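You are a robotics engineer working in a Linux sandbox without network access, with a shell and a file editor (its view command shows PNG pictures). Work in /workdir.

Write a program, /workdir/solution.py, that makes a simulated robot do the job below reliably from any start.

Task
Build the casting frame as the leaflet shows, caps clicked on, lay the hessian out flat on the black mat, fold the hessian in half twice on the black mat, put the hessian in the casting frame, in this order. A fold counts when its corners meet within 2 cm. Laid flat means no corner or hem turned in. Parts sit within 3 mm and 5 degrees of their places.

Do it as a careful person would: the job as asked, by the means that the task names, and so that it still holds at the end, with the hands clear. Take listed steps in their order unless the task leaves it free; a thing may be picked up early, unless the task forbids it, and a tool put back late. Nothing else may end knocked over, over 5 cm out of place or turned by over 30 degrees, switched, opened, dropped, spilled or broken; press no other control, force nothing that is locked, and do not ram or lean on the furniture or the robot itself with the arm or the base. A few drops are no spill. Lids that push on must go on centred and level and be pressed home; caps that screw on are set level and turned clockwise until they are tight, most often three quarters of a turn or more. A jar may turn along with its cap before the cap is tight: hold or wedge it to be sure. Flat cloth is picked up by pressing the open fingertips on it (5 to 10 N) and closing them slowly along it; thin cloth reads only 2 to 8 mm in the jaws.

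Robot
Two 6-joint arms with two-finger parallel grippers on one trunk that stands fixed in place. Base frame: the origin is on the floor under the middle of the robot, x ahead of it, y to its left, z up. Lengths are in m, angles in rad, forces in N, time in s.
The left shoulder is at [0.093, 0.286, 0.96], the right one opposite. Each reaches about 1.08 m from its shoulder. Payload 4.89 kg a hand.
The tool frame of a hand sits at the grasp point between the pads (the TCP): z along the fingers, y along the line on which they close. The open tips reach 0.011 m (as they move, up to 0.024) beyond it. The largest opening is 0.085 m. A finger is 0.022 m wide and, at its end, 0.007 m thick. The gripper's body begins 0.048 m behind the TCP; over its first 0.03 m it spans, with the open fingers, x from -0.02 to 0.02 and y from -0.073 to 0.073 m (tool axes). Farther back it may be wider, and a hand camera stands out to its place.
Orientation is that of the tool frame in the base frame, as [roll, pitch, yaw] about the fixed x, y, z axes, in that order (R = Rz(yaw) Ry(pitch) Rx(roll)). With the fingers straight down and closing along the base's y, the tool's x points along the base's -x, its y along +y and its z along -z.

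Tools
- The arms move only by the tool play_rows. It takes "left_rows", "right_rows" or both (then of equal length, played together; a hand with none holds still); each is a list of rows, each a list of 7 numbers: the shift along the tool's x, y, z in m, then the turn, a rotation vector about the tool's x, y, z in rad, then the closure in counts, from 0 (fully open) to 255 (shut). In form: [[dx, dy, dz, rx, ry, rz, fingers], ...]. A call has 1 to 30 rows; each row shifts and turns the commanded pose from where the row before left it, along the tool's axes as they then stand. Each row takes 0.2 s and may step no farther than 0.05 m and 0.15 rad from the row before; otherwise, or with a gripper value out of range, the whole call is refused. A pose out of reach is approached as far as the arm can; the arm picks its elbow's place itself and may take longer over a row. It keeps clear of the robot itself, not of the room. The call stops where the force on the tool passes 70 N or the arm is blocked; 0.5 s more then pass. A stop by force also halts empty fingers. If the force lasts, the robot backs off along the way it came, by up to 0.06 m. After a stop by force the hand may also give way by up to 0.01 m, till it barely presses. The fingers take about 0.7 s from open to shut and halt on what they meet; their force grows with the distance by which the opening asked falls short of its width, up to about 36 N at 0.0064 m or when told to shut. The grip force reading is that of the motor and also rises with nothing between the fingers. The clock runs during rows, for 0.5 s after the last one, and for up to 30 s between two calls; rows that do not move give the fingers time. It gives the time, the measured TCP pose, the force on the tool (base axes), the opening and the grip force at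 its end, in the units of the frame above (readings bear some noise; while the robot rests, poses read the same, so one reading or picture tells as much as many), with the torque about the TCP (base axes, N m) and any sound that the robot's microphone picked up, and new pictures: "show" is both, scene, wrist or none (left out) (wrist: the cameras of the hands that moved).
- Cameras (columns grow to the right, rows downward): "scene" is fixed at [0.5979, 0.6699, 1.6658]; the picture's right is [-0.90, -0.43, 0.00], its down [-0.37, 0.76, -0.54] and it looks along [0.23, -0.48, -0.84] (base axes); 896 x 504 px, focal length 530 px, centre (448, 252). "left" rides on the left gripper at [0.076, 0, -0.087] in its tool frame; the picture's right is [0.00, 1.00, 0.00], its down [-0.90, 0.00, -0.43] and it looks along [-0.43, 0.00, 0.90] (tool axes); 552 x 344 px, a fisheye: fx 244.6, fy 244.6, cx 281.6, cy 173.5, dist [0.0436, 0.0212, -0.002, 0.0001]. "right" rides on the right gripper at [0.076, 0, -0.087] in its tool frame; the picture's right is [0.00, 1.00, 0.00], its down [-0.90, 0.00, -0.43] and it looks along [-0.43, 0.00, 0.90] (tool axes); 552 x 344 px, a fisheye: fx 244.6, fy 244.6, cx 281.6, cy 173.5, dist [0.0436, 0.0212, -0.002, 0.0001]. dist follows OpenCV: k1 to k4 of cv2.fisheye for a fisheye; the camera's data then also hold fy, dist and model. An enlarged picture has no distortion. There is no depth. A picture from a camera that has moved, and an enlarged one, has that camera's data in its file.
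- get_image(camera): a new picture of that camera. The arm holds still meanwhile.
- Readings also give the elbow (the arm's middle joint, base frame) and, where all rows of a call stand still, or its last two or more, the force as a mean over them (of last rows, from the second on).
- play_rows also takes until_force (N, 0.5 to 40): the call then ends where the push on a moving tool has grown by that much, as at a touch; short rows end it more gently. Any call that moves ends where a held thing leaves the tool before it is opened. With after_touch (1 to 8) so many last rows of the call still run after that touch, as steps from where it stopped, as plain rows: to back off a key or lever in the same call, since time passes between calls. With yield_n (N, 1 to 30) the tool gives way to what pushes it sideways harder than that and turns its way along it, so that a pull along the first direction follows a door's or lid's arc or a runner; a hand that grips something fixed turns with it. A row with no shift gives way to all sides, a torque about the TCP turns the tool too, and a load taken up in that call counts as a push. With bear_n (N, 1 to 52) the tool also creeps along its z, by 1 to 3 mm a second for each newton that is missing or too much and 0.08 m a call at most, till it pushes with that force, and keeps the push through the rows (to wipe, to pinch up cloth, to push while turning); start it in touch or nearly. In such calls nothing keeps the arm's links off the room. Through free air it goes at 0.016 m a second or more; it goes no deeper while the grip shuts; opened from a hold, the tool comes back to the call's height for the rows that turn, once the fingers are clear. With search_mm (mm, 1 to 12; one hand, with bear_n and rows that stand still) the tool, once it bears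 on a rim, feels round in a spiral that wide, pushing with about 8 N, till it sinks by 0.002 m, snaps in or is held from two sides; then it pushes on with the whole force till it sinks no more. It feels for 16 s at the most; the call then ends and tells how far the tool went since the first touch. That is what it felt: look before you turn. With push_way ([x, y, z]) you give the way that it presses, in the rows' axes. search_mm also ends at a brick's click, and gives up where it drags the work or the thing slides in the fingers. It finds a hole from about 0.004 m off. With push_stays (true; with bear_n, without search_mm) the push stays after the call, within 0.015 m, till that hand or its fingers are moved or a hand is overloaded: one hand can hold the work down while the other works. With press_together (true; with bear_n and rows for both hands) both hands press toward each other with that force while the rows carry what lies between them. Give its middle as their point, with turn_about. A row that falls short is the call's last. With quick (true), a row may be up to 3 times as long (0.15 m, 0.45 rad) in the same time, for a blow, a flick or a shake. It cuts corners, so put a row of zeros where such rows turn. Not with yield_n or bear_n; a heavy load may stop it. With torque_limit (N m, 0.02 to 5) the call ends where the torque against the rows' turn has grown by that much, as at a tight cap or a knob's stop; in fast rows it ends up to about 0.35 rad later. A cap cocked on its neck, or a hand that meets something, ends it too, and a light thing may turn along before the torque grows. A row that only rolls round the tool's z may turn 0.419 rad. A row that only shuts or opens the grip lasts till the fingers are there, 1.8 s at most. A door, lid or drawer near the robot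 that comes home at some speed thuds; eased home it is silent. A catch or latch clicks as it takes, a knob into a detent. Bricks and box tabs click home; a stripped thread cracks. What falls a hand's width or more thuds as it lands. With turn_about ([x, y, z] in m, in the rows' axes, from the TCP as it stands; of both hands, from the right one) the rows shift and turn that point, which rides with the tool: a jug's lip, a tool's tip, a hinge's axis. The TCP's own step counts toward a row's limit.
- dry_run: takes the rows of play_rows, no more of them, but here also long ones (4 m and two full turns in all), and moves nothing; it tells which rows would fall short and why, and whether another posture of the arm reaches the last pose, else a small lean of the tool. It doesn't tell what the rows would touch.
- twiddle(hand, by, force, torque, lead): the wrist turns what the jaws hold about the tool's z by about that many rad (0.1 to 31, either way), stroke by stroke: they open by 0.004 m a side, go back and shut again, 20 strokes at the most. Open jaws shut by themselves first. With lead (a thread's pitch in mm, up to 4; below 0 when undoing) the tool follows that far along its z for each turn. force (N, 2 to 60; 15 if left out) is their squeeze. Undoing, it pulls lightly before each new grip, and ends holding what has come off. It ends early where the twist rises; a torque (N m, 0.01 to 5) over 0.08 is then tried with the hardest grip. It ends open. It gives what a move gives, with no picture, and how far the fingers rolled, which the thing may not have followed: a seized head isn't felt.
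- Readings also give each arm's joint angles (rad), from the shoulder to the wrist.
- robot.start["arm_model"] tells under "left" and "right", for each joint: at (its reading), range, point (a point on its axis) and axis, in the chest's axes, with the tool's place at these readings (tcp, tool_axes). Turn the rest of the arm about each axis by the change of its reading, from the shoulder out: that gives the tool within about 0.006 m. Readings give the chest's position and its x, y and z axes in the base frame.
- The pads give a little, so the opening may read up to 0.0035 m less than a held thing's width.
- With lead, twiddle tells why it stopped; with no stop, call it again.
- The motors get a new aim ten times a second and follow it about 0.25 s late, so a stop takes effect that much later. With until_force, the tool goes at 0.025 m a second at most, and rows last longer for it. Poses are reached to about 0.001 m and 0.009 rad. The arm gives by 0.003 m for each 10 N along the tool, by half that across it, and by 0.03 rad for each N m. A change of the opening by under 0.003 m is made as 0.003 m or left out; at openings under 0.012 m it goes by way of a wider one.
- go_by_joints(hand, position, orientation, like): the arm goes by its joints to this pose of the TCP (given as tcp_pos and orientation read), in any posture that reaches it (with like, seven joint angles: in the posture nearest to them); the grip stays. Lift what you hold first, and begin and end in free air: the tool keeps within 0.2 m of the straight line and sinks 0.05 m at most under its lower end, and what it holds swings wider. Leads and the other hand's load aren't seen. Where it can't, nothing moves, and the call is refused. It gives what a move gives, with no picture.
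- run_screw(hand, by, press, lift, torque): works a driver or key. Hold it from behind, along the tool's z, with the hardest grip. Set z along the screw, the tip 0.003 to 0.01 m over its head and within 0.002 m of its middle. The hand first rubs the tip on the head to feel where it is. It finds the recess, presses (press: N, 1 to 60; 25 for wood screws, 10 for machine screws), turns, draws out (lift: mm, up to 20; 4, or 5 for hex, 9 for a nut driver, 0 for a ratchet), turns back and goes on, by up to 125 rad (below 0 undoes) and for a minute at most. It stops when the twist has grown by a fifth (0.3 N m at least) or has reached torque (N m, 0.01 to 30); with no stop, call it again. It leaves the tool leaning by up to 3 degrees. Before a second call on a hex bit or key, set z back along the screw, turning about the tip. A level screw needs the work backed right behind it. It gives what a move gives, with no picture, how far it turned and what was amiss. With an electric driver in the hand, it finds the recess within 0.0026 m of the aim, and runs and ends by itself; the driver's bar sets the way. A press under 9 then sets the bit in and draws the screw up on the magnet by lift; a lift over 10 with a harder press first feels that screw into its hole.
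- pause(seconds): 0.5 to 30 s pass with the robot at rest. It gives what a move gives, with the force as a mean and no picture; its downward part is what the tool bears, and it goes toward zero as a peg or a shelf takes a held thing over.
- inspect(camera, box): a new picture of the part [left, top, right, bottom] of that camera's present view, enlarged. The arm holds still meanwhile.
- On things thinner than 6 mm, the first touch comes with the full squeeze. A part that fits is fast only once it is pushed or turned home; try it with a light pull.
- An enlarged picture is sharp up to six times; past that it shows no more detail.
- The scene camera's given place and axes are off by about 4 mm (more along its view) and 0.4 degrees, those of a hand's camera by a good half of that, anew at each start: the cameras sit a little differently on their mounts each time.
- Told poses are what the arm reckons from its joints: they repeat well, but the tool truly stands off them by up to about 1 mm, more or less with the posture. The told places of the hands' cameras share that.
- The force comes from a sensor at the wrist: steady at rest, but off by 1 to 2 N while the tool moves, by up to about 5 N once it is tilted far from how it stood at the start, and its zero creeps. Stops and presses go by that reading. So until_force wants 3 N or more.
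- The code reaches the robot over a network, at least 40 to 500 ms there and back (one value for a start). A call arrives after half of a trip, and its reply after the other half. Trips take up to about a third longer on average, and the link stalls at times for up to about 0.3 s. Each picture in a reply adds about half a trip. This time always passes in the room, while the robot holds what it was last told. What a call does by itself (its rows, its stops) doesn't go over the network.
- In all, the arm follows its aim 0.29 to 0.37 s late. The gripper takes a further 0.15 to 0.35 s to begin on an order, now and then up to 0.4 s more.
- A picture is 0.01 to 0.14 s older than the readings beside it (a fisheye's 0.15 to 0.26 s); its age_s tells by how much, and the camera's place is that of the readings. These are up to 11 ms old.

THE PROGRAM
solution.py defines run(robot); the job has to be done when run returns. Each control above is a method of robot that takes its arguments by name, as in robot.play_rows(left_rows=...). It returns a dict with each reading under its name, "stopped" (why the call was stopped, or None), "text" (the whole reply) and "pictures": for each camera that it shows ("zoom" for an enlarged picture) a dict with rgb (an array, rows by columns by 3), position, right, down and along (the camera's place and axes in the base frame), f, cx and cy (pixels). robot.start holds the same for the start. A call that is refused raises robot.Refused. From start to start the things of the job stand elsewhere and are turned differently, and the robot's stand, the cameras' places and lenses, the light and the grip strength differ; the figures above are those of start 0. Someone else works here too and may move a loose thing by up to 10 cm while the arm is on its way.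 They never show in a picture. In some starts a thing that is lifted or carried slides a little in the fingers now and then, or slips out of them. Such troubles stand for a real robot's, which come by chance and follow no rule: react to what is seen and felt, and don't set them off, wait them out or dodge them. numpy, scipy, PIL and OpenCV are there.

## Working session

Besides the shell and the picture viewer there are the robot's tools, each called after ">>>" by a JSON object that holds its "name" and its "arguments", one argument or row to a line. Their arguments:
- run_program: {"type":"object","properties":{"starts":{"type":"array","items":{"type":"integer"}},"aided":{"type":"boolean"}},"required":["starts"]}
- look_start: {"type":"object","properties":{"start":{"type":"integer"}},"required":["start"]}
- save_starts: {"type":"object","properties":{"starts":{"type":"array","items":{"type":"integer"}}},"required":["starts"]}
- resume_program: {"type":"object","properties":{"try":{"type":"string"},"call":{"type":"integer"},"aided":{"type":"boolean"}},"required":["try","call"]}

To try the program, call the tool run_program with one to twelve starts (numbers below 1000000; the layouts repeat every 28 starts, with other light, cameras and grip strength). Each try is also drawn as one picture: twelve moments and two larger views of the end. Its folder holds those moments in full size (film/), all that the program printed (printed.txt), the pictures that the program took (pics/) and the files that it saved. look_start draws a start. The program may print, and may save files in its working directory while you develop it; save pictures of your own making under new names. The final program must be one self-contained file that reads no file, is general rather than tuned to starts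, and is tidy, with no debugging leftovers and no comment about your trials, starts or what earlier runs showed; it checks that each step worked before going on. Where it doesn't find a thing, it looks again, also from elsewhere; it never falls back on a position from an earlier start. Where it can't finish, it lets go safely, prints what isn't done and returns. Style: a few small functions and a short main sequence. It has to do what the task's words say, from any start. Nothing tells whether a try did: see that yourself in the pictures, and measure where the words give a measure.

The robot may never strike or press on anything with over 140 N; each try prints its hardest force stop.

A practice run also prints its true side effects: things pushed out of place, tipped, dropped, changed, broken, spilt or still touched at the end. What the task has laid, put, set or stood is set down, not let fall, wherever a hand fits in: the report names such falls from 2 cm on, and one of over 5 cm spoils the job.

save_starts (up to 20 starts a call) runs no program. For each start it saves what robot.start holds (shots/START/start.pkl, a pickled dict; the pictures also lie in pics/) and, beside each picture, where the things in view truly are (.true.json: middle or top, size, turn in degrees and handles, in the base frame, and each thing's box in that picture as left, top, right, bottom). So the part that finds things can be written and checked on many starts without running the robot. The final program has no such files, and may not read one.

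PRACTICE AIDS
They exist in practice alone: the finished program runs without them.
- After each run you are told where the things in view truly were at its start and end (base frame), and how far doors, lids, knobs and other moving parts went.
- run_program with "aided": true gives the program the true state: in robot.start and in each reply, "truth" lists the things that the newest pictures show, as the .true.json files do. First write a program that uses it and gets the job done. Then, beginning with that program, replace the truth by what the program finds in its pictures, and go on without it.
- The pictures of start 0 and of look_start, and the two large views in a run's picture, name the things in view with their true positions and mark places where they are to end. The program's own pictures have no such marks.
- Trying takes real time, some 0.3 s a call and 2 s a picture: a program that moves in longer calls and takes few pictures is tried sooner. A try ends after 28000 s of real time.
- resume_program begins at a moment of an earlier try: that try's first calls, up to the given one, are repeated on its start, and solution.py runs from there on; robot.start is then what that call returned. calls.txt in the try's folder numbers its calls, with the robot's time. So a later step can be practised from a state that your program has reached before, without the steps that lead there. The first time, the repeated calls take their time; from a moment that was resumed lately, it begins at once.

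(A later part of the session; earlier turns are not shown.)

View /workdir/v/a.jpg

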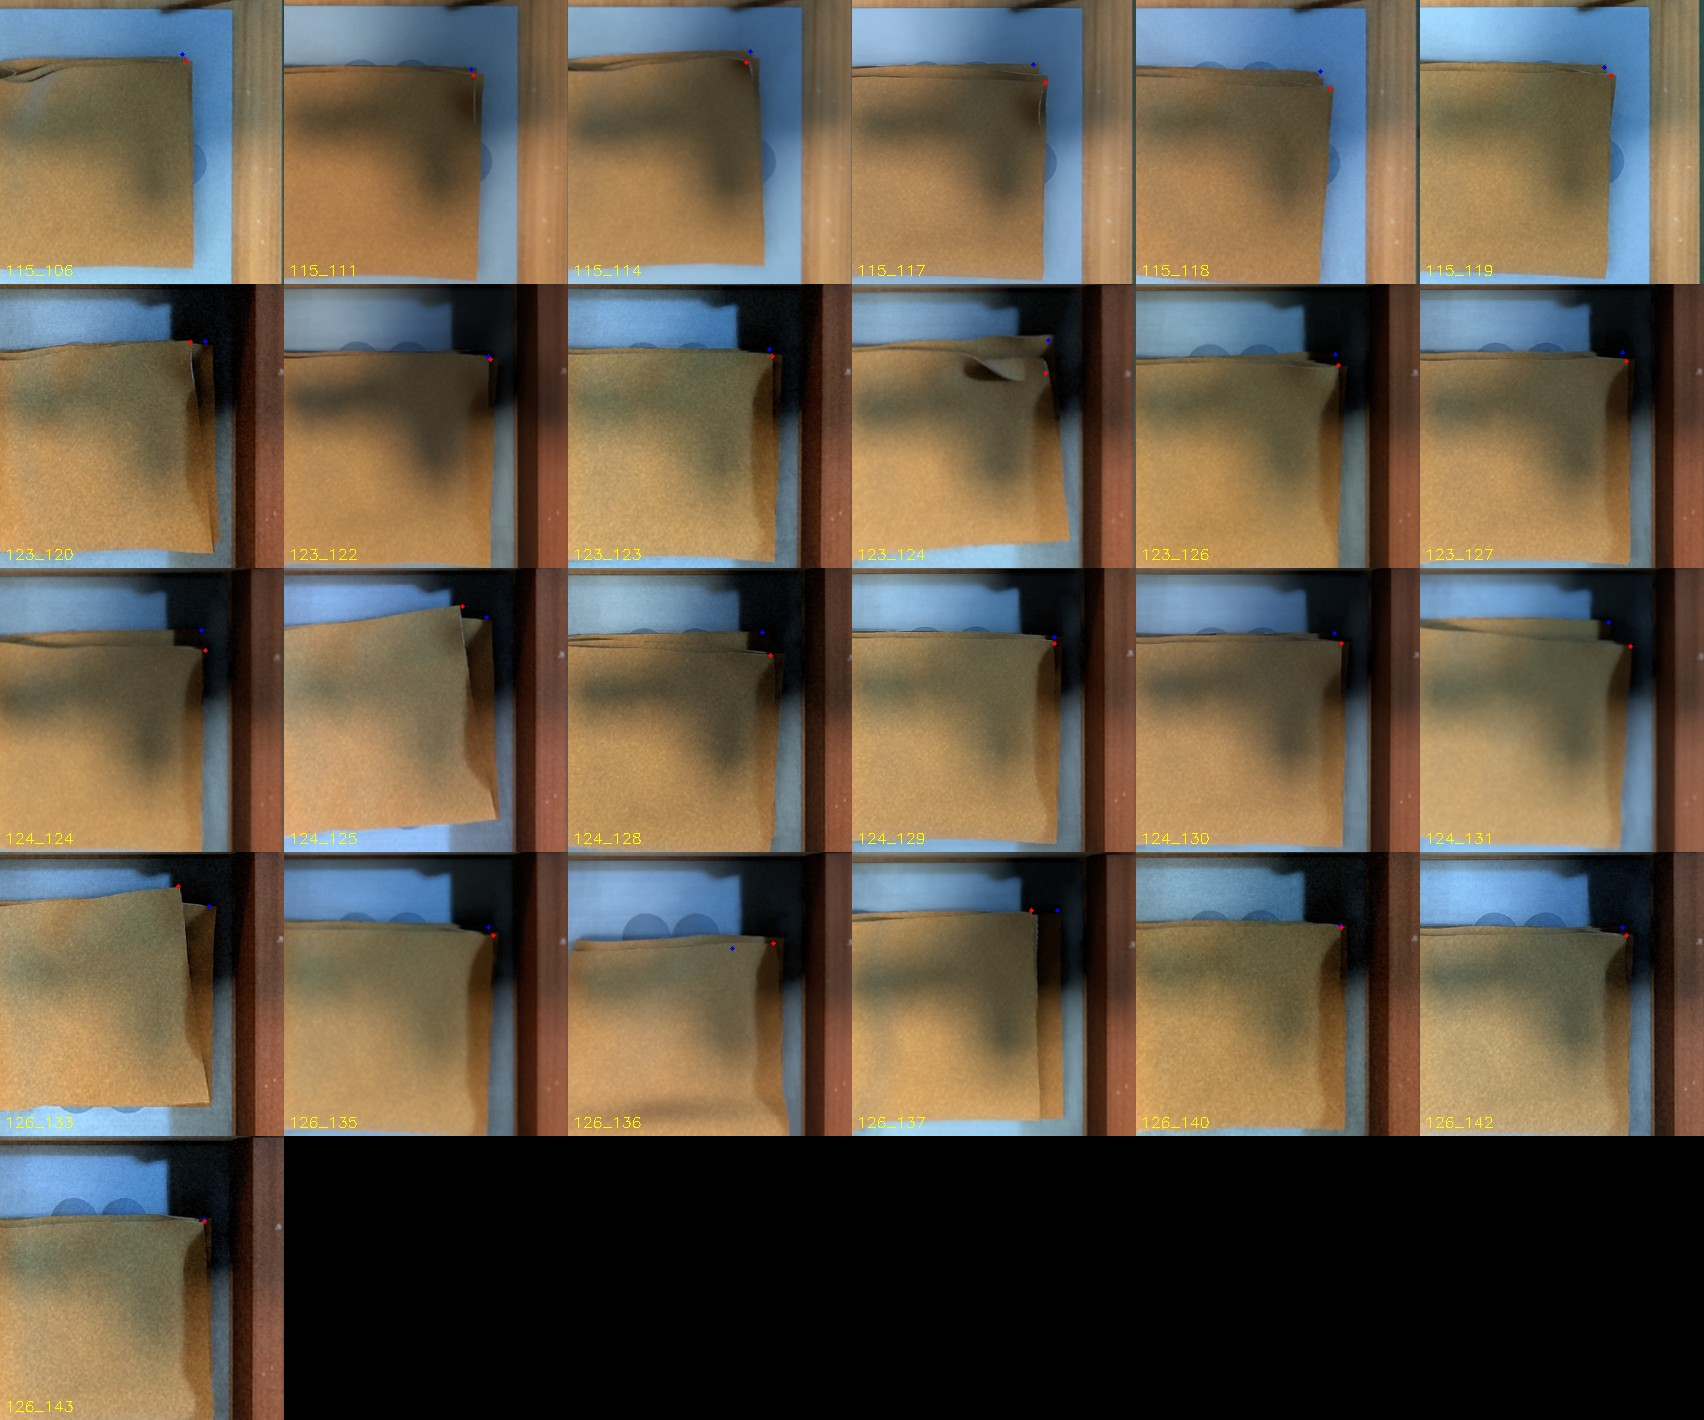

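```bash
cd /workdir && wc -l src/*.py && cat src/a_base.py
```

```text
  251 src/a_base.py
  172 src/b_see.py
  434 src/c_frame.py
   99 src/d_see_cloth.py
  437 src/e_cloth.py
   48 src/f_main.py
 1441 total
"""Builds the casting frame, lays the hessian out, folds it twice and puts it in the frame.

A hand's pose is [x, y, z, yaw, lean_x, lean_y]: the TCP in m, then in degrees the turn about the
vertical and how far the fingertips lean toward +x and +y. The jaws close across the yaw's heading.
"""
import itertools
import re
from collections import namedtuple
from contextlib import suppress

import cv2
import numpy as np
from scipy.ndimage import gaussian_filter1d, minimum_filter1d
from scipy.optimize import least_squares
from scipy.spatial.transform import Rotation

OPEN = 0.085                    # widest opening of the jaws
TIP = 0.0235                    # how far the nearly shut fingertips reach beyond the TCP
TABLE = 0.74                    # the table's height, till it is measured
CAMERA = np.array([0.076, 0, -0.087])
UP = np.array([0, 0, 1.0])


class Stuck(Exception):
    """A step of the job could not be done."""


class Unseen(Stuck):
    """A thing was not found from any side."""


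class Slipped(Exception):
    """A move with the hessian went wrong; it has to be laid out anew."""


# ---------------------------------------------------------------- geometry

def unit(vector):
    return np.asarray(vector, float) / np.linalg.norm(vector)


def heading(degrees):
    return np.array([np.cos(np.radians(degrees)), np.sin(np.radians(degrees))])


def bearing(vector):
    return np.degrees(np.arctan2(vector[1], vector[0]))


def nearest(angle, to, period=180):
    """The angle, give or take whole periods, that lies nearest to another."""
    return to + (angle - to + period / 2) % period - period / 2


def apart(a, b):
    """Level distance between points."""
    return np.linalg.norm(np.asarray(a)[..., :2] - np.asarray(b)[..., :2], axis=-1)


def spin(yaw):
    return Rotation.from_euler('z', yaw, degrees=True).as_matrix()


def pose(xy, z, yaw=0, lean=(0, 0)):
    return np.array([xy[0], xy[1], z, yaw, *lean], float)


def axes(at):
    """The tool's x, y and z at a pose, as columns."""
    lean = Rotation.from_rotvec([at[5], -at[4], 0], degrees=True).as_matrix()
    return lean @ spin(at[3]) @ np.diag([-1.0, 1, -1])


def pose_with(position, tool, yaw):
    """The pose that has these axes, its yaw nearest to the one given."""
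    lean = heading(bearing(tool[:, 2])) * np.degrees(np.arccos(np.clip(-tool[2, 2], -1, 1)))
    return np.array([*position, nearest(-bearing(axes([0, 0, 0, 0, *lean]).T @ tool[:, 0]), yaw, 360), *lean])


def shifted(at, by):
    at = np.array(at, float)
    at[:len(by)] += by
    return at


def backed(at, distance):
    return shifted(at, -distance * axes(at)[:, 2])


# ---------------------------------------------------------------- arms

class Hand:
    def __init__(self, rig, name):
        self.rig, self.name = rig, name
        self.side = 1 if name == 'left' else -1
        self.root = np.array([0.06, 0.42 * self.side, 0.96])
        self.opening = self.width if self.read('gripper_force') < 5 else 0.0
        self.mount_error, self.cast = np.zeros(6), np.zeros(3)

    def read(self, name):
        return self.rig.state[f'{self.name}_{name}']

    @property
    def width(self):
        return self.read('grip_width')

    @property
    def load(self):
        return np.r_[self.read('force'), self.read('ft_torque')]

    @property
    def pose(self):
        tool = Rotation.from_euler('xyz', self.read('orientation')).as_matrix()
        joints = np.degrees(self.read('joint angles'))
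        return pose_with(self.read('tcp_pos'), tool, (joints[6] - joints[0]) * self.side)

    def holds(self, width):
        return self.opening < 0.003 and abs(self.width - width) < 0.004

    def slack(self, at):
        """How much farther the arm could stretch at a pose."""
        fingers = axes(at)[:, 2]
        wrist = at[:3] - 0.242 * fingers - self.root
        swing = bearing(wrist) + self.side * np.degrees(np.arcsin(0.134 / np.hypot(*wrist[:2])))
        forearm = wrist - 0.1 * unit(np.cross(fingers, [*heading(swing + 90), 0]))
        return 0.817 - np.hypot(forearm[:2] @ heading(swing), forearm[2])

    def reachable(self, at, margin=0.008):
        """The pose, leaning outward as far as the arm needs."""
        at = np.array(at, float)
        while self.slack(at) < margin and np.hypot(*at[4:]) < 65:
            at[4:] += 0.5 * unit((at[:3] - self.root)[:2])
        return at

    def go(self, *goals, **options):
        return self.rig.move(*[{self: goal} for goal in goals], **options)

    def shift(self, *by, **options):
        return self.go(shifted(self.pose, by), **options)

    def settle(self, at):
        """Goes to a pose and takes out what is left of the arm's error."""
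        for _ in range(4):
            self.go(at, still=1)
            error = np.abs(self.pose - at)
            if error[:3].max() < 0.0003 and error[3:].max() < 0.12:
                break

    def feel(self, to, force=4):
        """Moves gently toward a pose; tells whether something was met on the way."""
        return not self.go(to, step=0.005, until_force=force)

    def grip(self, opening, **options):
        self.go((None, opening), still=2, **options)

    def look(self, half=160, row=160):
        """An undistorted picture from the hand's camera."""
        box = [281 - half, row - half, 281 + half, row + half]
        picture = self.rig.robot.inspect(camera=self.name, box=box)['pictures']['zoom']
        return {**remounted(picture, self.mount_error), 'cast': self.cast}


class Rig:
    def __init__(self, robot):
        self.robot, self.state, self.sounds = robot, robot.start, []
        self.left, self.right = Hand(self, 'left'), Hand(self, 'right')

    def move(self, *legs, step=0.04, turn=7.5, jaw=1.0, still=0, **options):
        """Plays legs, each {hand: pose or (pose, opening)}; tells whether they ran to their end."""
        ways = {hand: [np.r_[hand.pose, hand.opening]] for leg in legs for hand in leg}
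        for leg in legs:
            changes = {}
            for hand, way in ways.items():
                at, opening = leg[hand] if isinstance(leg.get(hand), tuple) else (leg.get(hand), None)
                goal = np.r_[way[-1][:6] if at is None else hand.reachable(at),
                             way[-1][6] if opening is None else opening]
                changes[hand] = goal - way[-1]
            count = int(np.ceil(max(max(np.linalg.norm(d[:3]) / step, np.linalg.norm(d[3:6]) / turn,
                                        abs(d[6]) / jaw, 1e-3) for d in changes.values())))
            for hand, way in ways.items():
                between = [way[-1] + changes[hand] * (i + 1) / count for i in range(count)]
                way += [np.r_[hand.reachable(at[:6], 0.004), at[6]] for at in between]
        for way in ways.values():
            way += [way[-1]] * still
        for first in range(0, len(way) - 1, 30):
            parts = {hand: way[first:first + 31] for hand, way in ways.items()}
            self.state = self.robot.play_rows(**{f'{h.name}_rows': rows(part) for h, part in parts.items()}, **options)
            self.sounds += re.findall(r'\w+', str(self.state.get('heard')))
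            for hand, part in parts.items():
                hand.opening = part[-1][6]
            if self.state['stopped'] or any('out of reach' in key for key in self.state):
                return False
        return True


def rows(way):
    return [[*map(float, axes(a).T @ (b - a)[:3]),
             *map(float, Rotation.from_matrix(axes(a).T @ axes(b)).as_rotvec()),
             int(np.clip(round((0.0853 - b[6]) / 0.000334), 0, 255))] for a, b in zip(way, way[1:])]


# ---------------------------------------------------------------- pictures

def camera_axes(picture):
    return np.array([picture['right'], picture['down'], picture['along']]).T


def remounted(picture, error):
    """The picture with its camera shifted and turned by the error of its mount."""
    frame = camera_axes(picture)
    right, down, along = (frame @ Rotation.from_rotvec(error[3:]).as_matrix()).T
    return {**picture, 'position': picture['position'] + frame @ error[:3], 'right': right, 'down': down, 'along': along}


def project(picture, points):
    local = (np.asarray(points, float) - picture['position']) @ camera_axes(picture)
    return local[..., :2] / np.maximum(local[..., 2:], 1e-3) * picture['f'] + (picture['cx'], picture['cy'])


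def on_plane(picture, pixels, z):
    """Where the pixels' rays meet a level plane."""
    flat = (np.asarray(pixels, float) - (picture['cx'], picture['cy'])) / picture['f']
    rays = np.concatenate([flat, np.ones_like(flat[..., :1])], -1) @ camera_axes(picture).T
    return picture['position'] + rays * (z - picture['position'][2]) / rays[..., 2:]


def shades(picture):
    """Per pixel the logarithms of red over green, of blue over green, and of red."""
    red, green, blue = cv2.split(np.log(cv2.GaussianBlur(picture['rgb'].astype(np.float32), (0, 0), 0.9) + 2))
    return np.dstack([red - green, blue - green, red])


def sample(picture, image, points):
    """The image's values at a two-dimensional array of points; NaN outside the picture."""
    pixels = project(picture, points).astype(np.float32)
    return cv2.remap(image, pixels, None, cv2.INTER_LINEAR, borderValue=(np.nan,) * 4)


def plane_grid(centre, half, z, cell):
    steps = np.arange(-half, half + cell / 2, cell)
    return np.dstack([*np.meshgrid(centre[0] + steps, centre[1] + steps, indexing='ij'), np.full((len(steps),) * 2, z)])


def disc(diameter):
    return cv2.getStructuringElement(cv2.MORPH_ELLIPSE, (diameter, diameter))


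def blobs(mask, least=30):
    """The outlines of a mask's patches, largest first."""
    outlines = cv2.findContours(np.uint8(mask), cv2.RETR_EXTERNAL, cv2.CHAIN_APPROX_NONE)[0]
    return [o[:, 0] for o in sorted(outlines, key=cv2.contourArea, reverse=True) if cv2.contourArea(o) > least]
```

```bash
cd /workdir && cat src/b_see.py src/c_frame.py
```

```text
# ---------------------------------------------------------------- finding the frame's parts

# hole: from the middle; tongue: below the top; redness and darkest: against the base's wood; contrast: against the table
Fence = namedtuple('Fence', 'name length hole tongue redness darkest contrast')
LONG = Fence('long fence', 0.248, 0.108, 0.018, (0.13, 0.55), -3, 0.2)
SHORT = Fence('short fence', 0.218, 0.093, 0.0, (-0.36, -0.07), -0.75, 0.4)
THICK, TALL, TONGUE = 0.018, 0.036, 0.026           # a fence's section, and the length of a tongue
CAP = 0.018                                         # a cap's width and height
INLAY = np.array([0.097, 0.082])                    # half the size of the blue inlay
INLAY_TOP, BASE_TOP, PIN_TOP = 0.019, 0.018, 0.066  # above the table
Frame = namedtuple('Frame', 'centre yaw table wood')    # wood: the shades of the base's rim


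def inlay_outline(picture, z):
    """The outline of the blue patch that has the inlay's size, or None."""
    rgb = cv2.GaussianBlur(picture['rgb'].astype(np.float32), (0, 0), 0.9)
    for outline in blobs(rgb[..., 2] > rgb[..., 0], 3000) + blobs(shades(picture)[..., 1] > 0.12, 3000):
        size = sorted(cv2.minAreaRect(np.float32(on_plane(picture, outline, z)[:, :2]))[1], reverse=True)
        if np.abs(size / (2 * INLAY) - 1).max() < 0.2:
            return outline[::max(1, len(outline) // 200)]
    return None


def inlay_guess(picture, outline, z):
    centre, size, yaw = cv2.minAreaRect(np.float32(on_plane(picture, outline, z)[:, :2]))
    return np.array([*centre, z, nearest(yaw + 90 * (size[1] > size[0]), 0)])


def fit_inlay(views, guess):
    """From (picture, outline) pairs: the inlay's x, y, z and yaw, the error of the camera's mount, the misfit."""
    def misfit(p):
        local = [(on_plane(remounted(picture, p[4:]), outline, p[2]) - p[:3]) @ spin(p[3]) for picture, outline in views]
        return 1000 * np.r_[(np.abs(np.vstack(local)[:, :2]) - INLAY).max(1), p[4:7], 0.6 * p[7:]]
    best = least_squares(misfit, np.r_[guess, np.zeros(6)], loss='soft_l1', x_scale=np.r_[[1e-3] * 3, 0.1, [1e-3] * 6])
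    return best.x[:4], best.x[4:], np.percentile(np.abs(best.fun), 80) / 1000


def rim_shades(pictures, inlay):
    """The shades of the bare wood round the inlay."""
    rim = [[(side * (INLAY[0] + 0.012), y, 0) for y in np.linspace(-0.06, 0.06, 9)] for side in (1, -1)]
    points = inlay[:3] + np.array(rim) @ spin(inlay[3]).T
    return np.nanmedian([sample(picture, shades(picture), points) for picture in pictures], (0, 1, 2))


def standing_edges(kind, gap):
    """For each edge of a fence's top, points just inside and just outside it; the origin is the top's middle."""
    run, edges = np.linspace(-1, 1, 24), []
    for sign in (1, -1):
        ring = np.array([*heading(172 * run), 0 * run]).T
        edges += [[np.c_[run * (kind.length / 2 - TONGUE), 0 * run + sign * (THICK / 2 + d), 0 * run] for d in (-gap, gap)],
                  [np.c_[0 * run + sign * (kind.length / 2 + d), run * 0.006, 0 * run - kind.tongue] for d in (-gap, gap)],
                  [ring * (0.0037 - d) + (sign * kind.hole, 0, -kind.tongue) for d in (-gap, gap)]]
    return np.array(edges)


def fallen_edges(kind, gap):
    """The same for a fence on its side, its top toward -y: the sides, the tongues' ends and the shoulders."""
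    run, edges = np.linspace(-1, 1, 24), []
    tongues = TALL / 4 if kind.tongue else -TALL / 4
    for sign in (1, -1):
        edges += [[np.c_[run * (kind.length / 2 - TONGUE), 0 * run + sign * (TALL / 2 + d), 0 * run] for d in (-gap, gap)]]
        edges += [[np.c_[0 * run + sign * (end + d), y + run * 0.006, 0 * run] for d in (-gap, gap)]
                  for end, y in ((kind.length / 2, tongues), (kind.length / 2 - TONGUE, -tongues))]
    return np.array(edges)


def edge_steps(picture, image, edges, origins, turns):
    """For fences at several places: the image's mean step from outside to inside across each edge."""
    points = origins[:, None] + edges.reshape(-1, 3) @ turns.swapaxes(1, 2)
    values = sample(picture, image, points).reshape(len(points), *edges.shape)
    return np.nan_to_num(values[:, :, 0] - values[:, :, 1]).mean(2)


def fit_fence(picture, kind, middle, turn, spread, edges=standing_edges):
    """Lays a fence on the picture's edges, starting from its upper face's middle and its axes.

    Gives the shift (m) and the turn (degrees) in those axes, which spread limits, and the steps in
    colour across the three pairs of edges.
    """
    def steps(moves, gap):
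        turns = turn @ Rotation.from_rotvec(moves[:, 3:], degrees=True).as_matrix()
        return edge_steps(picture, image, edges(kind, gap), middle + moves[:, :3] @ turn.T, turns)
    image, random = shades(picture), np.random.default_rng(0)
    pixel = np.linalg.norm(middle - picture['position']) / picture['f']
    trials = random.uniform(-1, 1, (3000, 6)) * spread
    for gap in np.geomspace(0.0025, max(0.0004, 0.8 * pixel), 9):
        elite = trials[np.argsort(-np.sqrt(np.linalg.norm(steps(trials, gap), axis=-1)) @ np.tile([2, 1, 1], 2))[:40]]
        trials = elite[random.integers(20, size=500)] + 0.6 * np.subtract(*elite[random.integers(40, size=(2, 500))])
    best = np.median(elite, 0)
    return best, steps(best[None], 0.002)[0].reshape(2, 3, 3).swapaxes(0, 1)


def fit_level(picture, kind, middle, yaw, spread, edges):
    """x, y and yaw of a level fence whose upper face's middle is near a point, and the steps across its edges."""
    move, steps = fit_fence(picture, kind, middle, spin(yaw), (*spread[:2], 0, 0, 0, spread[2]), edges)
    return np.array([*(middle + spin(yaw) @ move[:3])[:2], yaw + move[5]]), steps


def strips(mask, grid, length, beyond, beside, least):
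    """Middles and yaws of the mask's strips of a length; what goes on beyond or beside one counts against it."""
    def kernel(yaw):
        along, across, _ = np.abs(plane_grid((0, 0), 0.15, 0, grid[1, 0, 0] - grid[0, 0, 0]) @ spin(yaw)).transpose(2, 0, 1)
        parts = ((1, (across < 0.007) & (along < length / 2)),
                 (-beyond, (across < 0.007) & (np.abs(along - length / 2 - 0.016) < 0.009)),
                 (-beside, (np.abs(across - 0.034) < 0.004) & (along < length / 2)))
        return np.float32(sum(weight * part / part.sum() for weight, part in parts))
    yaws = np.arange(-150, 30, 2.0)
    scores = np.array([cv2.filter2D(np.float32(mask), -1, kernel(yaw)) for yaw in yaws])
    while scores.max() > least:
        turn, row, column = np.unravel_index(scores.argmax(), scores.shape)
        note('strip', scores.max(), grid[row, column], yaws[turn]) if beside else 0
        along, across, _ = np.abs((grid - grid[row, column]) @ spin(yaws[turn])).transpose(2, 0, 1)
        scores[:, (along < 0.15) & (across < 0.017 + beside * 0.02)] = 0
        yield grid[row, column], yaws[turn]


def fence_shades(picture, frame, z):
    """A level grid of points in view, and their redness and light against the base's wood."""
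    grid = plane_grid(on_plane(picture, (276, 250), z), 0.42, z, 0.002)
    redness, _, light = cv2.split(np.nan_to_num(sample(picture, shades(picture), grid) - frame.wood, nan=-5))
    return grid, redness, light


def see_fences(picture, kind, frame):
    """x, y and yaw of the fences of a kind that stand on the table."""
    grid, redness, light = fence_shades(picture, frame, frame.table + TALL)
    ridge = cv2.morphologyEx(light, cv2.MORPH_TOPHAT, disc(15)) > kind.contrast
    found = []
    for middle, yaw in strips(ridge & (redness > kind.redness[0]) & (redness < kind.redness[1]), grid, kind.length, 0.25, 0, 0.55):
        fence, steps = fit_level(picture, kind, middle, yaw, (0.022, 0.006, 3), standing_edges)
        sides, ends, holes = steps[..., 2]
        if min(sides.min(), ends.max(), holes.max()) > 0.22:
            found.append(fence)
    return found


def see_strays(picture, kind, frame):
    """x, y and yaw of what has the colour and the length of a kind of fence, however it lies; the likeliest first."""
    grid, redness, light = fence_shades(picture, frame, frame.table + (THICK + TALL) / 2)
    mask = (redness > kind.redness[0]) * (redness < kind.redness[1]) * np.clip(light - kind.darkest, 0, 1)
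    found = []
    for middle, yaw in strips(mask, grid, kind.length - 0.01, 0.6, 0.5, 0.73):
        along, across, _ = np.abs((grid - middle) @ spin(yaw)).transpose(2, 0, 1)
        dx, dy, x, y = cv2.fitLine(np.float32(grid[(mask > 0.7) & (along < 0.085) & (across < 0.028)][:, :2]), cv2.DIST_L2, 0, 0.001, 0.001).ravel()
        found.append(np.array([x, y, nearest(bearing((dx, dy)), yaw)], float))
    return found


def on_its_side(picture, kind, stray, table):
    """x, y and yaw of a stray fence if it lies flat on its side, or None."""
    def plainness(fit):
        sides, ends, shoulders = fit[1][..., 2]
        return min(sides.max(), *ends, *shoulders)
    best = max((fit_level(picture, kind, np.r_[stray[:2], table + THICK], stray[2] + turn, (0.015, 0.015, 5), fallen_edges)
                for turn in (0, 180)), key=plainness)
    note('on its side', best[0], best[1][..., 2].ravel())
    return best[0] if plainness(best) > 0.25 else None


def see_caps(picture, z):
    """The middles of the red caps, taken to lie at a height."""
    redness = shades(picture)[..., 0]
    found = []
    for outline in blobs(cv2.morphologyEx(np.uint8(redness > 0.72), cv2.MORPH_OPEN, disc(3)), 25):
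        pixel, size, _ = cv2.minAreaRect(outline)
        middle = on_plane(picture, pixel, z)
        size = np.array(size) / picture['f'] * ((middle - picture['position']) @ picture['along'])
        if 0.8 * CAP < size.min() and size.max() < 1.9 * CAP and 1 < outline.min() and outline.max() < len(redness) - 2:
            found.append(middle)
    return found


# ---------------------------------------------------------------- building the frame

LOOKOUTS = [pose((0.84, 0.22), 1.12, 0, (8, 0)), pose((0.70, 0.38), 1.10), pose((0.74, 0.0), 1.10),
            pose((0.78, 0.50), 1.08, -90), pose((0.80, 0.15), 1.05, -130)]
TRAVEL = 0.13           # height of the TCP over the table on the way
REACH = 1.12            # from an arm's root to the farthest thing that it takes
TRIES = 5
END_GRIP = 0.06         # from the middle of a fence that is too far away to be taken under the camera
GIVE = np.array([0.00012, 0.00012, 0, 0, 0, 1.2])       # how far a hand yields for each N and N m


def rise(hand, z):
    if hand.pose[2] < z:
        hand.shift(0, 0, z - hand.pose[2])


def park(hand):
    """Takes a hand up and out to its own side."""
    aside = pose((0.6, 0.36 * hand.side), 1.0, -30 * hand.side)
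    if apart(hand.pose, aside) > 0.01:
        rise(hand, 0.88)
        hand.go(pose((hand.pose[0] * 0.8 + 0.12, 0.27 * hand.side), max(hand.pose[2], 0.95), hand.pose[3]), (aside, OPEN))


def search(hand, see, what, lookouts=LOOKOUTS):
    """Looks from one place after another till see(picture) gives something."""
    for lookout in lookouts:
        hand.go((lookout, OPEN), still=1)
        found = see(hand.look(172, 172))
        if len(found):
            return found
    raise Unseen(f'no {what} is to be seen')


def camera_over(point, z, yaw, tilt=0):
    """The pose from which the upper middle of the hand's picture falls on a point."""
    at = pose(point, z, yaw, -tilt * heading(yaw))
    camera, gaze = at[:3] + axes(at) @ CAMERA, axes(at) @ (-0.26, 0, 0.97)
    return shifted(at, (point[:3] - camera - gaze * (point[2] - camera[2]) / gaze[2])[:2])


def find_frame(hand, z=TABLE + INLAY_TOP):
    """Measures the base from several sides; the same pictures tell how the camera sits on the hand."""
    def see(picture):
        outline = inlay_outline(picture, z)
        return [] if outline is None else inlay_guess(picture, outline, z)
    for _ in range(TRIES):
        guess, views = search(hand, see, 'base', LOOKOUTS[1:]), []
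        for yaw, height, tilt in ((60, 0.19, 12), (0, 0.17, 0), (-40, 0.24, -10), (-90, 0.19, 8), (-150, 0.17, 0)):
            hand.go(camera_over(guess, z + height, yaw, tilt), still=2)
            picture = hand.look(130, 130)
            views += [(picture, outline) for outline in [inlay_outline(picture, z)] if outline is not None]
        if len(views) >= 4:
            inlay, error, misfit = fit_inlay(views, guess)
            note('frame', inlay, error * 1000, misfit)
            if misfit < 0.0012:
                hand.mount_error += error
                return Frame(inlay[:2], inlay[3], inlay[2] - INLAY_TOP, rim_shades([picture for picture, _ in views], inlay))
    raise Stuck('the base could not be measured')


def on_frame(frame, x, y, height):
    return np.r_[frame.centre, frame.table] + spin(frame.yaw) @ (x, y, height)


def inset(points, frame):
    """How far points lie within the inlay's edges; below zero outside it."""
    return (INLAY - np.abs((np.asarray(points)[..., :2] - frame.centre) @ spin(frame.yaw)[:2, :2])).min(-1)


def loose(things, hand, frame):
    """Those of the things that are off the base and within the hand's reach, the nearest first."""
    return sorted((thing for thing in things if inset(thing, frame) < -0.03 and apart(thing, hand.root) < REACH), key=lambda thing: thing[0])


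def close_in(hand, see, thing, lookout):
    """Looks at a thing from nearby till it is seen where it was expected; gives it, or None."""
    for _ in range(TRIES):
        hand.go(*lookout(thing), still=2)
        seen = see(hand.look())
        if not seen:
            return None
        before, thing = thing, min(seen, key=lambda other: apart(other, thing))
        note('closer', thing)
        if apart(thing, before) < 0.008:
            return thing
    return None


def grasp(hand, at, opening, width):
    """Goes along the fingers to a pose and shuts them on a part; tells whether it is in the jaws."""
    hand.go((backed(at, 0.06), opening))
    hand.settle(backed(at, 0.032))
    if not hand.feel(at, 6):
        hand.grip(0, jaw=0.004)
        note('gripped', hand)
        if hand.holds(width):
            return True
        hand.grip(opening, jaw=0.004)
    hand.go(backed(at, 0.075))
    return False


def set_down(hand, at, table):
    """Lowers the held part onto the table and lets go."""
    rise(hand, table + TRAVEL)
    hand.go(shifted(at, (0, 0, hand.pose[2] - at[2])), shifted(at, (0, 0, 0.05)), step=0.03)
    hand.feel(shifted(at, (0, 0, -0.015)), 8)
    note('set down', hand)
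    hand.grip(hand.width + 0.02, jaw=0.004)
    rise(hand, table + TRAVEL)


def staging(frame, offset, height):
    """The pose for standing a fence beyond the base, where an upright hand reaches it."""
    across = nearest(frame.yaw + 90, -60)
    return pose(on_frame(frame, 0.172, 0, 0)[:2] - offset * heading(across), frame.table + height, across)


def lift_clear(hand, stray, frame):
    """Takes a fence however it lies and lays it down in the open; tells whether the jaws got it."""
    at = pose(stray, frame.table + TIP, nearest(stray[2], -60))
    hand.go((shifted(at, (0, 0, 0.14)), 0.052), shifted(at, (0, 0, 0.09)), still=1)
    hand.feel(at)
    hand.shift(0, 0, 0.003)
    hand.grip(0, jaw=0.004)
    note('lift clear', hand)
    held = hand.width > THICK / 2
    if not held:
        hand.grip(0.052)
    hand.shift(0, 0, 0.1, step=0.015)
    if held:
        set_down(hand, staging(frame, 0, TIP), frame.table)
    return held


def drag_clear(hand, stray, frame):
    """Presses the open fingertips on a fence and draws it into the open."""
    def pressing(middle, yaw):
        at = hand.reachable(pose(middle[:2] + 0.012 * unit(middle[:2] - hand.root[:2]), frame.table + THICK + 0.02, yaw), 0.01)
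        return backed(pose(middle[:2] + 0.0005 * at[4:], frame.table + THICK, yaw, at[4:]), 0.016)
    start, goal = pressing(stray, nearest(stray[2] - 90, 0)), pressing(staging(frame, 0, 0), frame.yaw)
    hand.go((shifted(start, (0, 0, 0.11)), 0.07), shifted(start, (0, 0, 0.05)), still=1)
    hand.feel(shifted(start, (0, 0, -0.015)))
    note('pressing', hand)
    hand.go(shifted(goal, (0, 0, hand.pose[2] - start[2])), step=0.005, turn=2, bear_n=5, still=1)
    note('dragged', hand)
    rise(hand, frame.table + TRAVEL)


def hand_over(rig, frame):
    """Passes a fence that the left hand holds on its side to the right hand, which stands it beside the base."""
    left, right = rig.left, rig.right
    spot = on_frame(frame, -0.01, -0.168, TALL)
    middle = spot + (0, 0, 0.075)
    giving = backed(pose(middle[:2] + (0.04, 0), middle[2], 0, (0, -45)), 0.014)
    taking = backed(pose(middle[:2] - (0.03, 0), middle[2], 0, (0, 45)), 0.018)
    rise(left, frame.table + TRAVEL)
    left.go(shifted(giving, (0, 0, 0.03)), giving, step=0.03, still=1)
    right.go((backed(taking, 0.2), 0.05))
    taken = left.holds(TALL) and grasp(right, taking, 0.05, THICK)
    G(rig, 'handover'); note('handover', left, right)
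    if taken:
        left.grip(0.06, jaw=0.006)
        left.go(backed(giving, 0.08), shifted(backed(giving, 0.08), (0, 0.12, 0.06)))
        if right.holds(THICK):
            set_down(right, pose(spot[:2] - (0.03, 0), spot[2], 0), frame.table)
    park(right)
    if left.holds(TALL):
        set_down(left, pose(spot[:2] + (0.04, 0), frame.table + TIP, 0), frame.table)


def stand_up(rig, kind, frame, fitted):
    """Does the next thing toward standing up a fence that has fallen; fitted: (place, yaw) of those on their pins."""
    def see(picture):
        def is_fitted(stray, place, yaw):
            ends = stray[:2] + np.outer((-0.08, 0.08), heading(stray[2]))
            seen_at = on_plane(picture, project(picture, place), frame.table + TALL)
            return np.abs((ends - seen_at[:2]) @ heading(yaw + 90)).max() < 0.016
        return [stray for stray in see_strays(picture, kind, frame)
                if apart(stray, hand.root) < REACH and not any(is_fitted(stray, *seat) for seat in fitted)]
    hand = rig.left
    stray = search(hand, see, kind.name)[0]
    hand.go(camera_over(np.r_[stray[:2], frame.table], frame.table + 0.2, nearest(stray[2], -10)), still=2)
    picture = hand.look()
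    stray = next((other for other in see(picture) if apart(other, stray) < 0.03), stray)
    lying = on_its_side(picture, kind, stray, frame.table)
    note('stray', stray, lying, [(t['centre'], t['yaw'], t['tilt']) for t in truth(kind.name)])
    if lying is not None:
        stray, at = lying, pose(lying[:2] + 0.04 * heading(lying[2]), frame.table + TIP, nearest(lying[2], 0, 360))
        if hand.slack(at) > 0.008 and abs(at[3]) < 135:
            hand.go(shifted(at, (0, 0, 0.12)))
            if grasp(hand, at, TALL + 0.014, TALL):
                return hand_over(rig, frame)
    if hand.slack(pose(stray, frame.table + TIP)) < 0.008 or not lift_clear(hand, stray, frame):
        drag_clear(hand, stray, frame)


def fence_grip(hand, fence, kind, table):
    """How far from its middle a fence is taken, and the pose and opening, tipped over it as far as the reach needs."""
    for offset, most in ((kind.hole - CAMERA[0], 29), (END_GRIP, 60)):
        top = fence[:2] - offset * heading(fence[2])
        outward = heading(fence[2] + 90) * np.sign(heading(fence[2] + 90) @ (top - hand.root[:2]))
        for tilt in range(most):
            cos, sin = heading(tilt)
            depth = 0.022 * cos ** 2
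            excess = (depth + THICK / 2 * sin) * sin / cos
            at = pose(top, table + TALL, fence[2], tilt * outward)
            at = backed(shifted(at, -excess / 2 * np.r_[cos * outward, sin]), TIP - depth)
            if hand.slack(at) > 0.009:
                return offset, at, THICK * cos + excess + 0.008
    raise Stuck(f'a {kind.name} is out of reach')


def take_fence(hand, kind, frame):
    """Takes the nearest standing fence of a kind; gives how far from its middle, or None if that failed."""
    def see(picture):
        return loose(see_fences(picture, kind, frame), hand, frame)
    def over(fence):
        hover = backed(fence_grip(hand, fence, kind, frame.table)[1], 0.075)
        return shifted(hover, (0, 0, max(0, frame.table + TRAVEL - hover[2]))), hover
    fence = close_in(hand, see, search(hand, see, kind.name)[0], over)
    if fence is None:
        return None
    offset, at, opening = fence_grip(hand, fence, kind, frame.table)
    return offset if grasp(hand, at, opening, THICK) else None


def fence_in_hand(hand, kind, offset):
    """How far the held fence's middle lies from the TCP along the fence; None if it is not seen there."""
    at, turn = hand.pose, axes(hand.pose) @ np.diag([-1.0, 1, -1])
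    move, steps = fit_fence(hand.look(100, 100), kind, at[:3] + turn @ (offset, 0, -0.003), turn, (0.02, 0.0015, 0.01, 0, 0, 0))
    _, ends, holes = np.linalg.norm(steps, axis=-1)
    note('in hand', move[:3] * 1000, np.linalg.norm(steps, axis=-1).ravel(), hand.width, [(t['centre'], t['tilt']) for t in truth(kind.name)])
    return offset + move[0] if hand.holds(THICK) and ends.max() > 0.45 and holes.max() > 0.2 else None


def jiggle(hand, radius, **options):
    """Spirals out round the hand's place and comes back."""
    at = hand.pose
    hand.go(*[shifted(at, min(1, angle / 450) * radius * heading(angle)) for angle in range(90, 811, 45)], at, still=2, **options)


def thread(hand, kind, entry, floor, outward):
    """Lowers the held fence over its pins step by step, yielding sideways.

    An end that catches on a pin's top is jiggled onto it; one that catches lower down is drawn off the other fence.
    """
    hand.go(None, still=3)
    free, jiggles, shifts = hand.load, 0, 0
    for _ in range(100):
        load, at = hand.load - free, hand.pose
        pitching = load[3:5] @ heading(at[3] + 90)
        note('thread', hand)
        if at[2] < floor or not hand.holds(THICK) or max(jiggles, shifts) > 8:
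            break
        if np.hypot(*load[:2]) > 3 or abs(load[5]) > 0.2:
            hand.shift(*(load * GIVE)[[0, 1, 2, 5]], still=2)
        elif load[2] < 2.5 and abs(pitching) < 0.16:
            hand.shift(0, 0, -0.0018, still=2)
        elif at[2] > entry - 0.006:
            jiggle(hand, 0.0018 + 0.0003 * jiggles)
            jiggles += 1
            note('caught')
        elif kind is LONG:
            break
        else:
            aside = 0.0012 * np.sign(pitching) * heading(at[3]) + 0.0006 * outward
            hand.go(shifted(at, (0, 0, 0.002)), shifted(at, (*aside, 0.002)), still=2)
            shifts += 1
            note('caught low')


def lower_on_pin(hand, home, force):
    """Presses down toward a pose, jiggling where that is not reached; tells whether it was."""
    for radius in (0.002, 0.002, 0.003, 0.004, None):
        hand.feel(shifted(home, (0, 0, -0.012)), force)
        note('down', hand, home[:4])
        if hand.pose[2] < home[2] + 0.003:
            return True
        if radius:
            jiggle(hand, radius, bear_n=6)
            note('jiggled', hand)
    return False


def press_home(hand, kind, place, yaw):
    """Presses both ends of a fence down with the shut fingertips; gives how far they lie over their height."""
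    heights = []
    for end in (1, -1):
        at = pose(place[:2] + end * (kind.hole - 0.03) * heading(yaw), place[2] + TIP, yaw)
        hand.go((shifted(at, (0, 0, 0.035)), 0), shifted(at, (0, 0, 0.02)))
        lower_on_pin(hand, at, 15)
        heights.append(hand.pose[2] - at[2])
        rise(hand, at[2] + 0.035)
    note('pressed home', np.array(heights) * 1000, [(t['centre'], t['tilt']) for t in truth(kind.name)])
    return np.array(heights)


def seat_fence(hand, kind, offset, place, yaw, frame):
    """Lowers the held fence onto its two pins, its top's middle to a place; tells whether it is on them."""
    hand.go(pose(place[:2] - offset * heading(yaw), frame.table + TRAVEL, yaw), still=2, step=0.03)
    offset = fence_in_hand(hand, kind, offset)
    if offset is None:
        return False
    home = pose(place[:2] - offset * heading(yaw), place[2] + 0.002, yaw)
    entry, outward = home[2] + PIN_TOP - BASE_TOP - TALL / 2 + kind.tongue, unit(place[:2] - frame.centre)
    hand.settle(shifted(home, (0, 0, entry + 0.008 - home[2])))
    thread(hand, kind, entry, home[2] + 0.005, outward)
    if hand.pose[2] > entry - 0.006 or not hand.holds(THICK):
        return False
    hand.feel(shifted(hand.pose, (0, 0, -0.012)), 6)
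    hand.shift(*0.0022 * outward, still=1)
    note('home', hand, home[:4])
    hand.grip(0.032, jaw=0.005)
    rise(hand, place[2] + 0.07)
    for _ in range(3):
        heights = press_home(hand, kind, place, yaw)
        if heights.max() < 0.004:
            rise(hand, frame.table + TRAVEL)
            return heights.min() > -0.004
    raise Stuck(f'a {kind.name} is jammed on its pins')


def fit_a_fence(rig, kind, place, yaw, frame, fitted):
    """Brings a fence onto its pins; one that can only be taken by its end is first stood nearer."""
    hand = rig.left
    for _ in range(3 * TRIES):
        try:
            offset = take_fence(hand, kind, frame)
        except Unseen:
            stand_up(rig, kind, frame, fitted)
            continue
        if offset is None:
            continue
        spot = hand.pose
        rise(hand, frame.table + TRAVEL)
        if offset < END_GRIP and hand.holds(THICK) and seat_fence(hand, kind, offset, place, yaw, frame):
            return
        if hand.holds(THICK):
            set_down(hand, spot if offset < END_GRIP else staging(frame, offset, TALL), frame.table)
        else:
            note('LOST', truth(kind.name))
    raise Stuck(f'a {kind.name} would not go on its pins')


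def pins(frame):
    """Where the middles of the four caps belong."""
    return [on_frame(frame, x * LONG.hole, y * SHORT.hole, BASE_TOP + TALL + CAP / 2) for x in (1, -1) for y in (-1, 1)]


def cap_grip(cap, caps, frame):
    """The pose at which the fingers, coming down beside a cap, stay clearest of the other caps and the frame."""
    def room(aside, yaw):
        fingers = [cap[:2] + side * out * heading(yaw + 90) + (aside + along) * heading(yaw)
                   for side in (-1, 1) for out in (0.016, 0.028) for along in (-0.011, 0, 0.011)]
        to_frame = inset(fingers, frame) if inset(cap, frame) > 0 else -0.033 - inset(fingers, frame)
        clear = min([0.008, *to_frame] + [apart(fingers, other).min() - CAP / 2 for other in caps if apart(other, cap) > 0.012])
        return clear - 1e-5 * abs(yaw + 90) - 0.7 * abs(aside)
    aside, yaw = max(itertools.product((0, -0.004, 0.004), frame.yaw + np.arange(-135, 45, 15)), key=lambda grip: room(*grip))
    return pose(cap[:2] + aside * heading(yaw), cap[2] - CAP / 2 + 0.004 + TIP, yaw)


def take_cap(hand, frame, edge):
    """Takes a loose cap from the table or from between the fences; gives the way from its middle to the TCP, or None."""
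    def see(picture):
        def seen_at(points, height):
            return on_plane(picture, project(picture, points), frame.table + height + CAP / 2)
        seen = [cap for cap in see_caps(picture, frame.table + CAP / 2)
                if apart(cap, seen_at(pins(frame), 0)).min() > 0.012 and cap[0] > edge]
        caps[:] = [cap for cap in (seen_at(cap, INLAY_TOP) for cap in seen) if inset(cap, frame) > 0] + loose(seen, hand, frame)
        return caps
    def over(cap):
        at = cap_grip(cap, caps, frame)
        return [shifted(at, (*0.05 * heading(at[3]), 0.0825))]
    caps = []
    cap = close_in(hand, see, search(hand, see, 'loose cap', LOOKOUTS[1:] + LOOKOUTS[:1])[0], over)
    if cap is not None:
        at = cap_grip(cap, caps, frame)
        if grasp(hand, at, CAP + 0.012, CAP):
            return at[:3] - cap
    return None


def fit_a_cap(hand, pin, frame, edge):
    for _ in range(2 * TRIES):
        offset = take_cap(hand, frame, edge)
        if offset is None:
            continue
        spot = hand.pose
        rise(hand, frame.table + 0.11)
        home = np.r_[pin + offset, spot[3], 0, 0]
        hand.go(shifted(home, (0, 0, 0.03)), step=0.03)
        hand.settle(shifted(home, (0, 0, 0.018)))
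        note('cap above', hand, [(t['centre'], t['tilt']) for t in truth('pin cap')])
        hand.rig.sounds.clear()
        if hand.holds(CAP) and lower_on_pin(hand, home, 18) and 'snap' in hand.rig.sounds:
            hand.grip(0.03, jaw=0.005)
            rise(hand, frame.table + 0.11)
            return
        note('CAP FAILED', hand, hand.rig.sounds)
        if hand.holds(CAP):
            set_down(hand, spot, frame.table)
    raise Stuck('a cap would not click on')


def bare_pins(hand, frame):
    """The pins on which no cap is seen, from whichever side."""
    bare = pins(frame)
    for yaw in (0, -90, 60):
        if bare:
            hand.go((camera_over(on_frame(frame, 0, 0, TALL), frame.table + 0.24, yaw), OPEN), still=2)
            caps = see_caps(hand.look(140, 140), bare[0][2])
            bare = [pin for pin in bare if all(apart(cap, pin) > 0.006 for cap in caps)]
            note('bare', len(bare))
    return bare


def build_frame(rig, frame, edge):
    hand = rig.left
    for kind, x, y, yaw in ((LONG, 0, SHORT.hole, frame.yaw), (SHORT, LONG.hole, 0, nearest(frame.yaw + 90, -60))):
        seats = [(on_frame(frame, side * x, side * y, BASE_TOP + TALL), yaw) for side in (-1, 1)]
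        for done, seat in enumerate(seats):
            fit_a_fence(rig, kind, *seat, frame, seats[:done])
    bare = pins(frame)
    for _ in range(TRIES):
        for pin in bare:
            fit_a_cap(hand, pin, frame, edge)
        bare = bare_pins(hand, frame)
        if not bare:
            return
    raise Stuck('a cap will not stay on')
```

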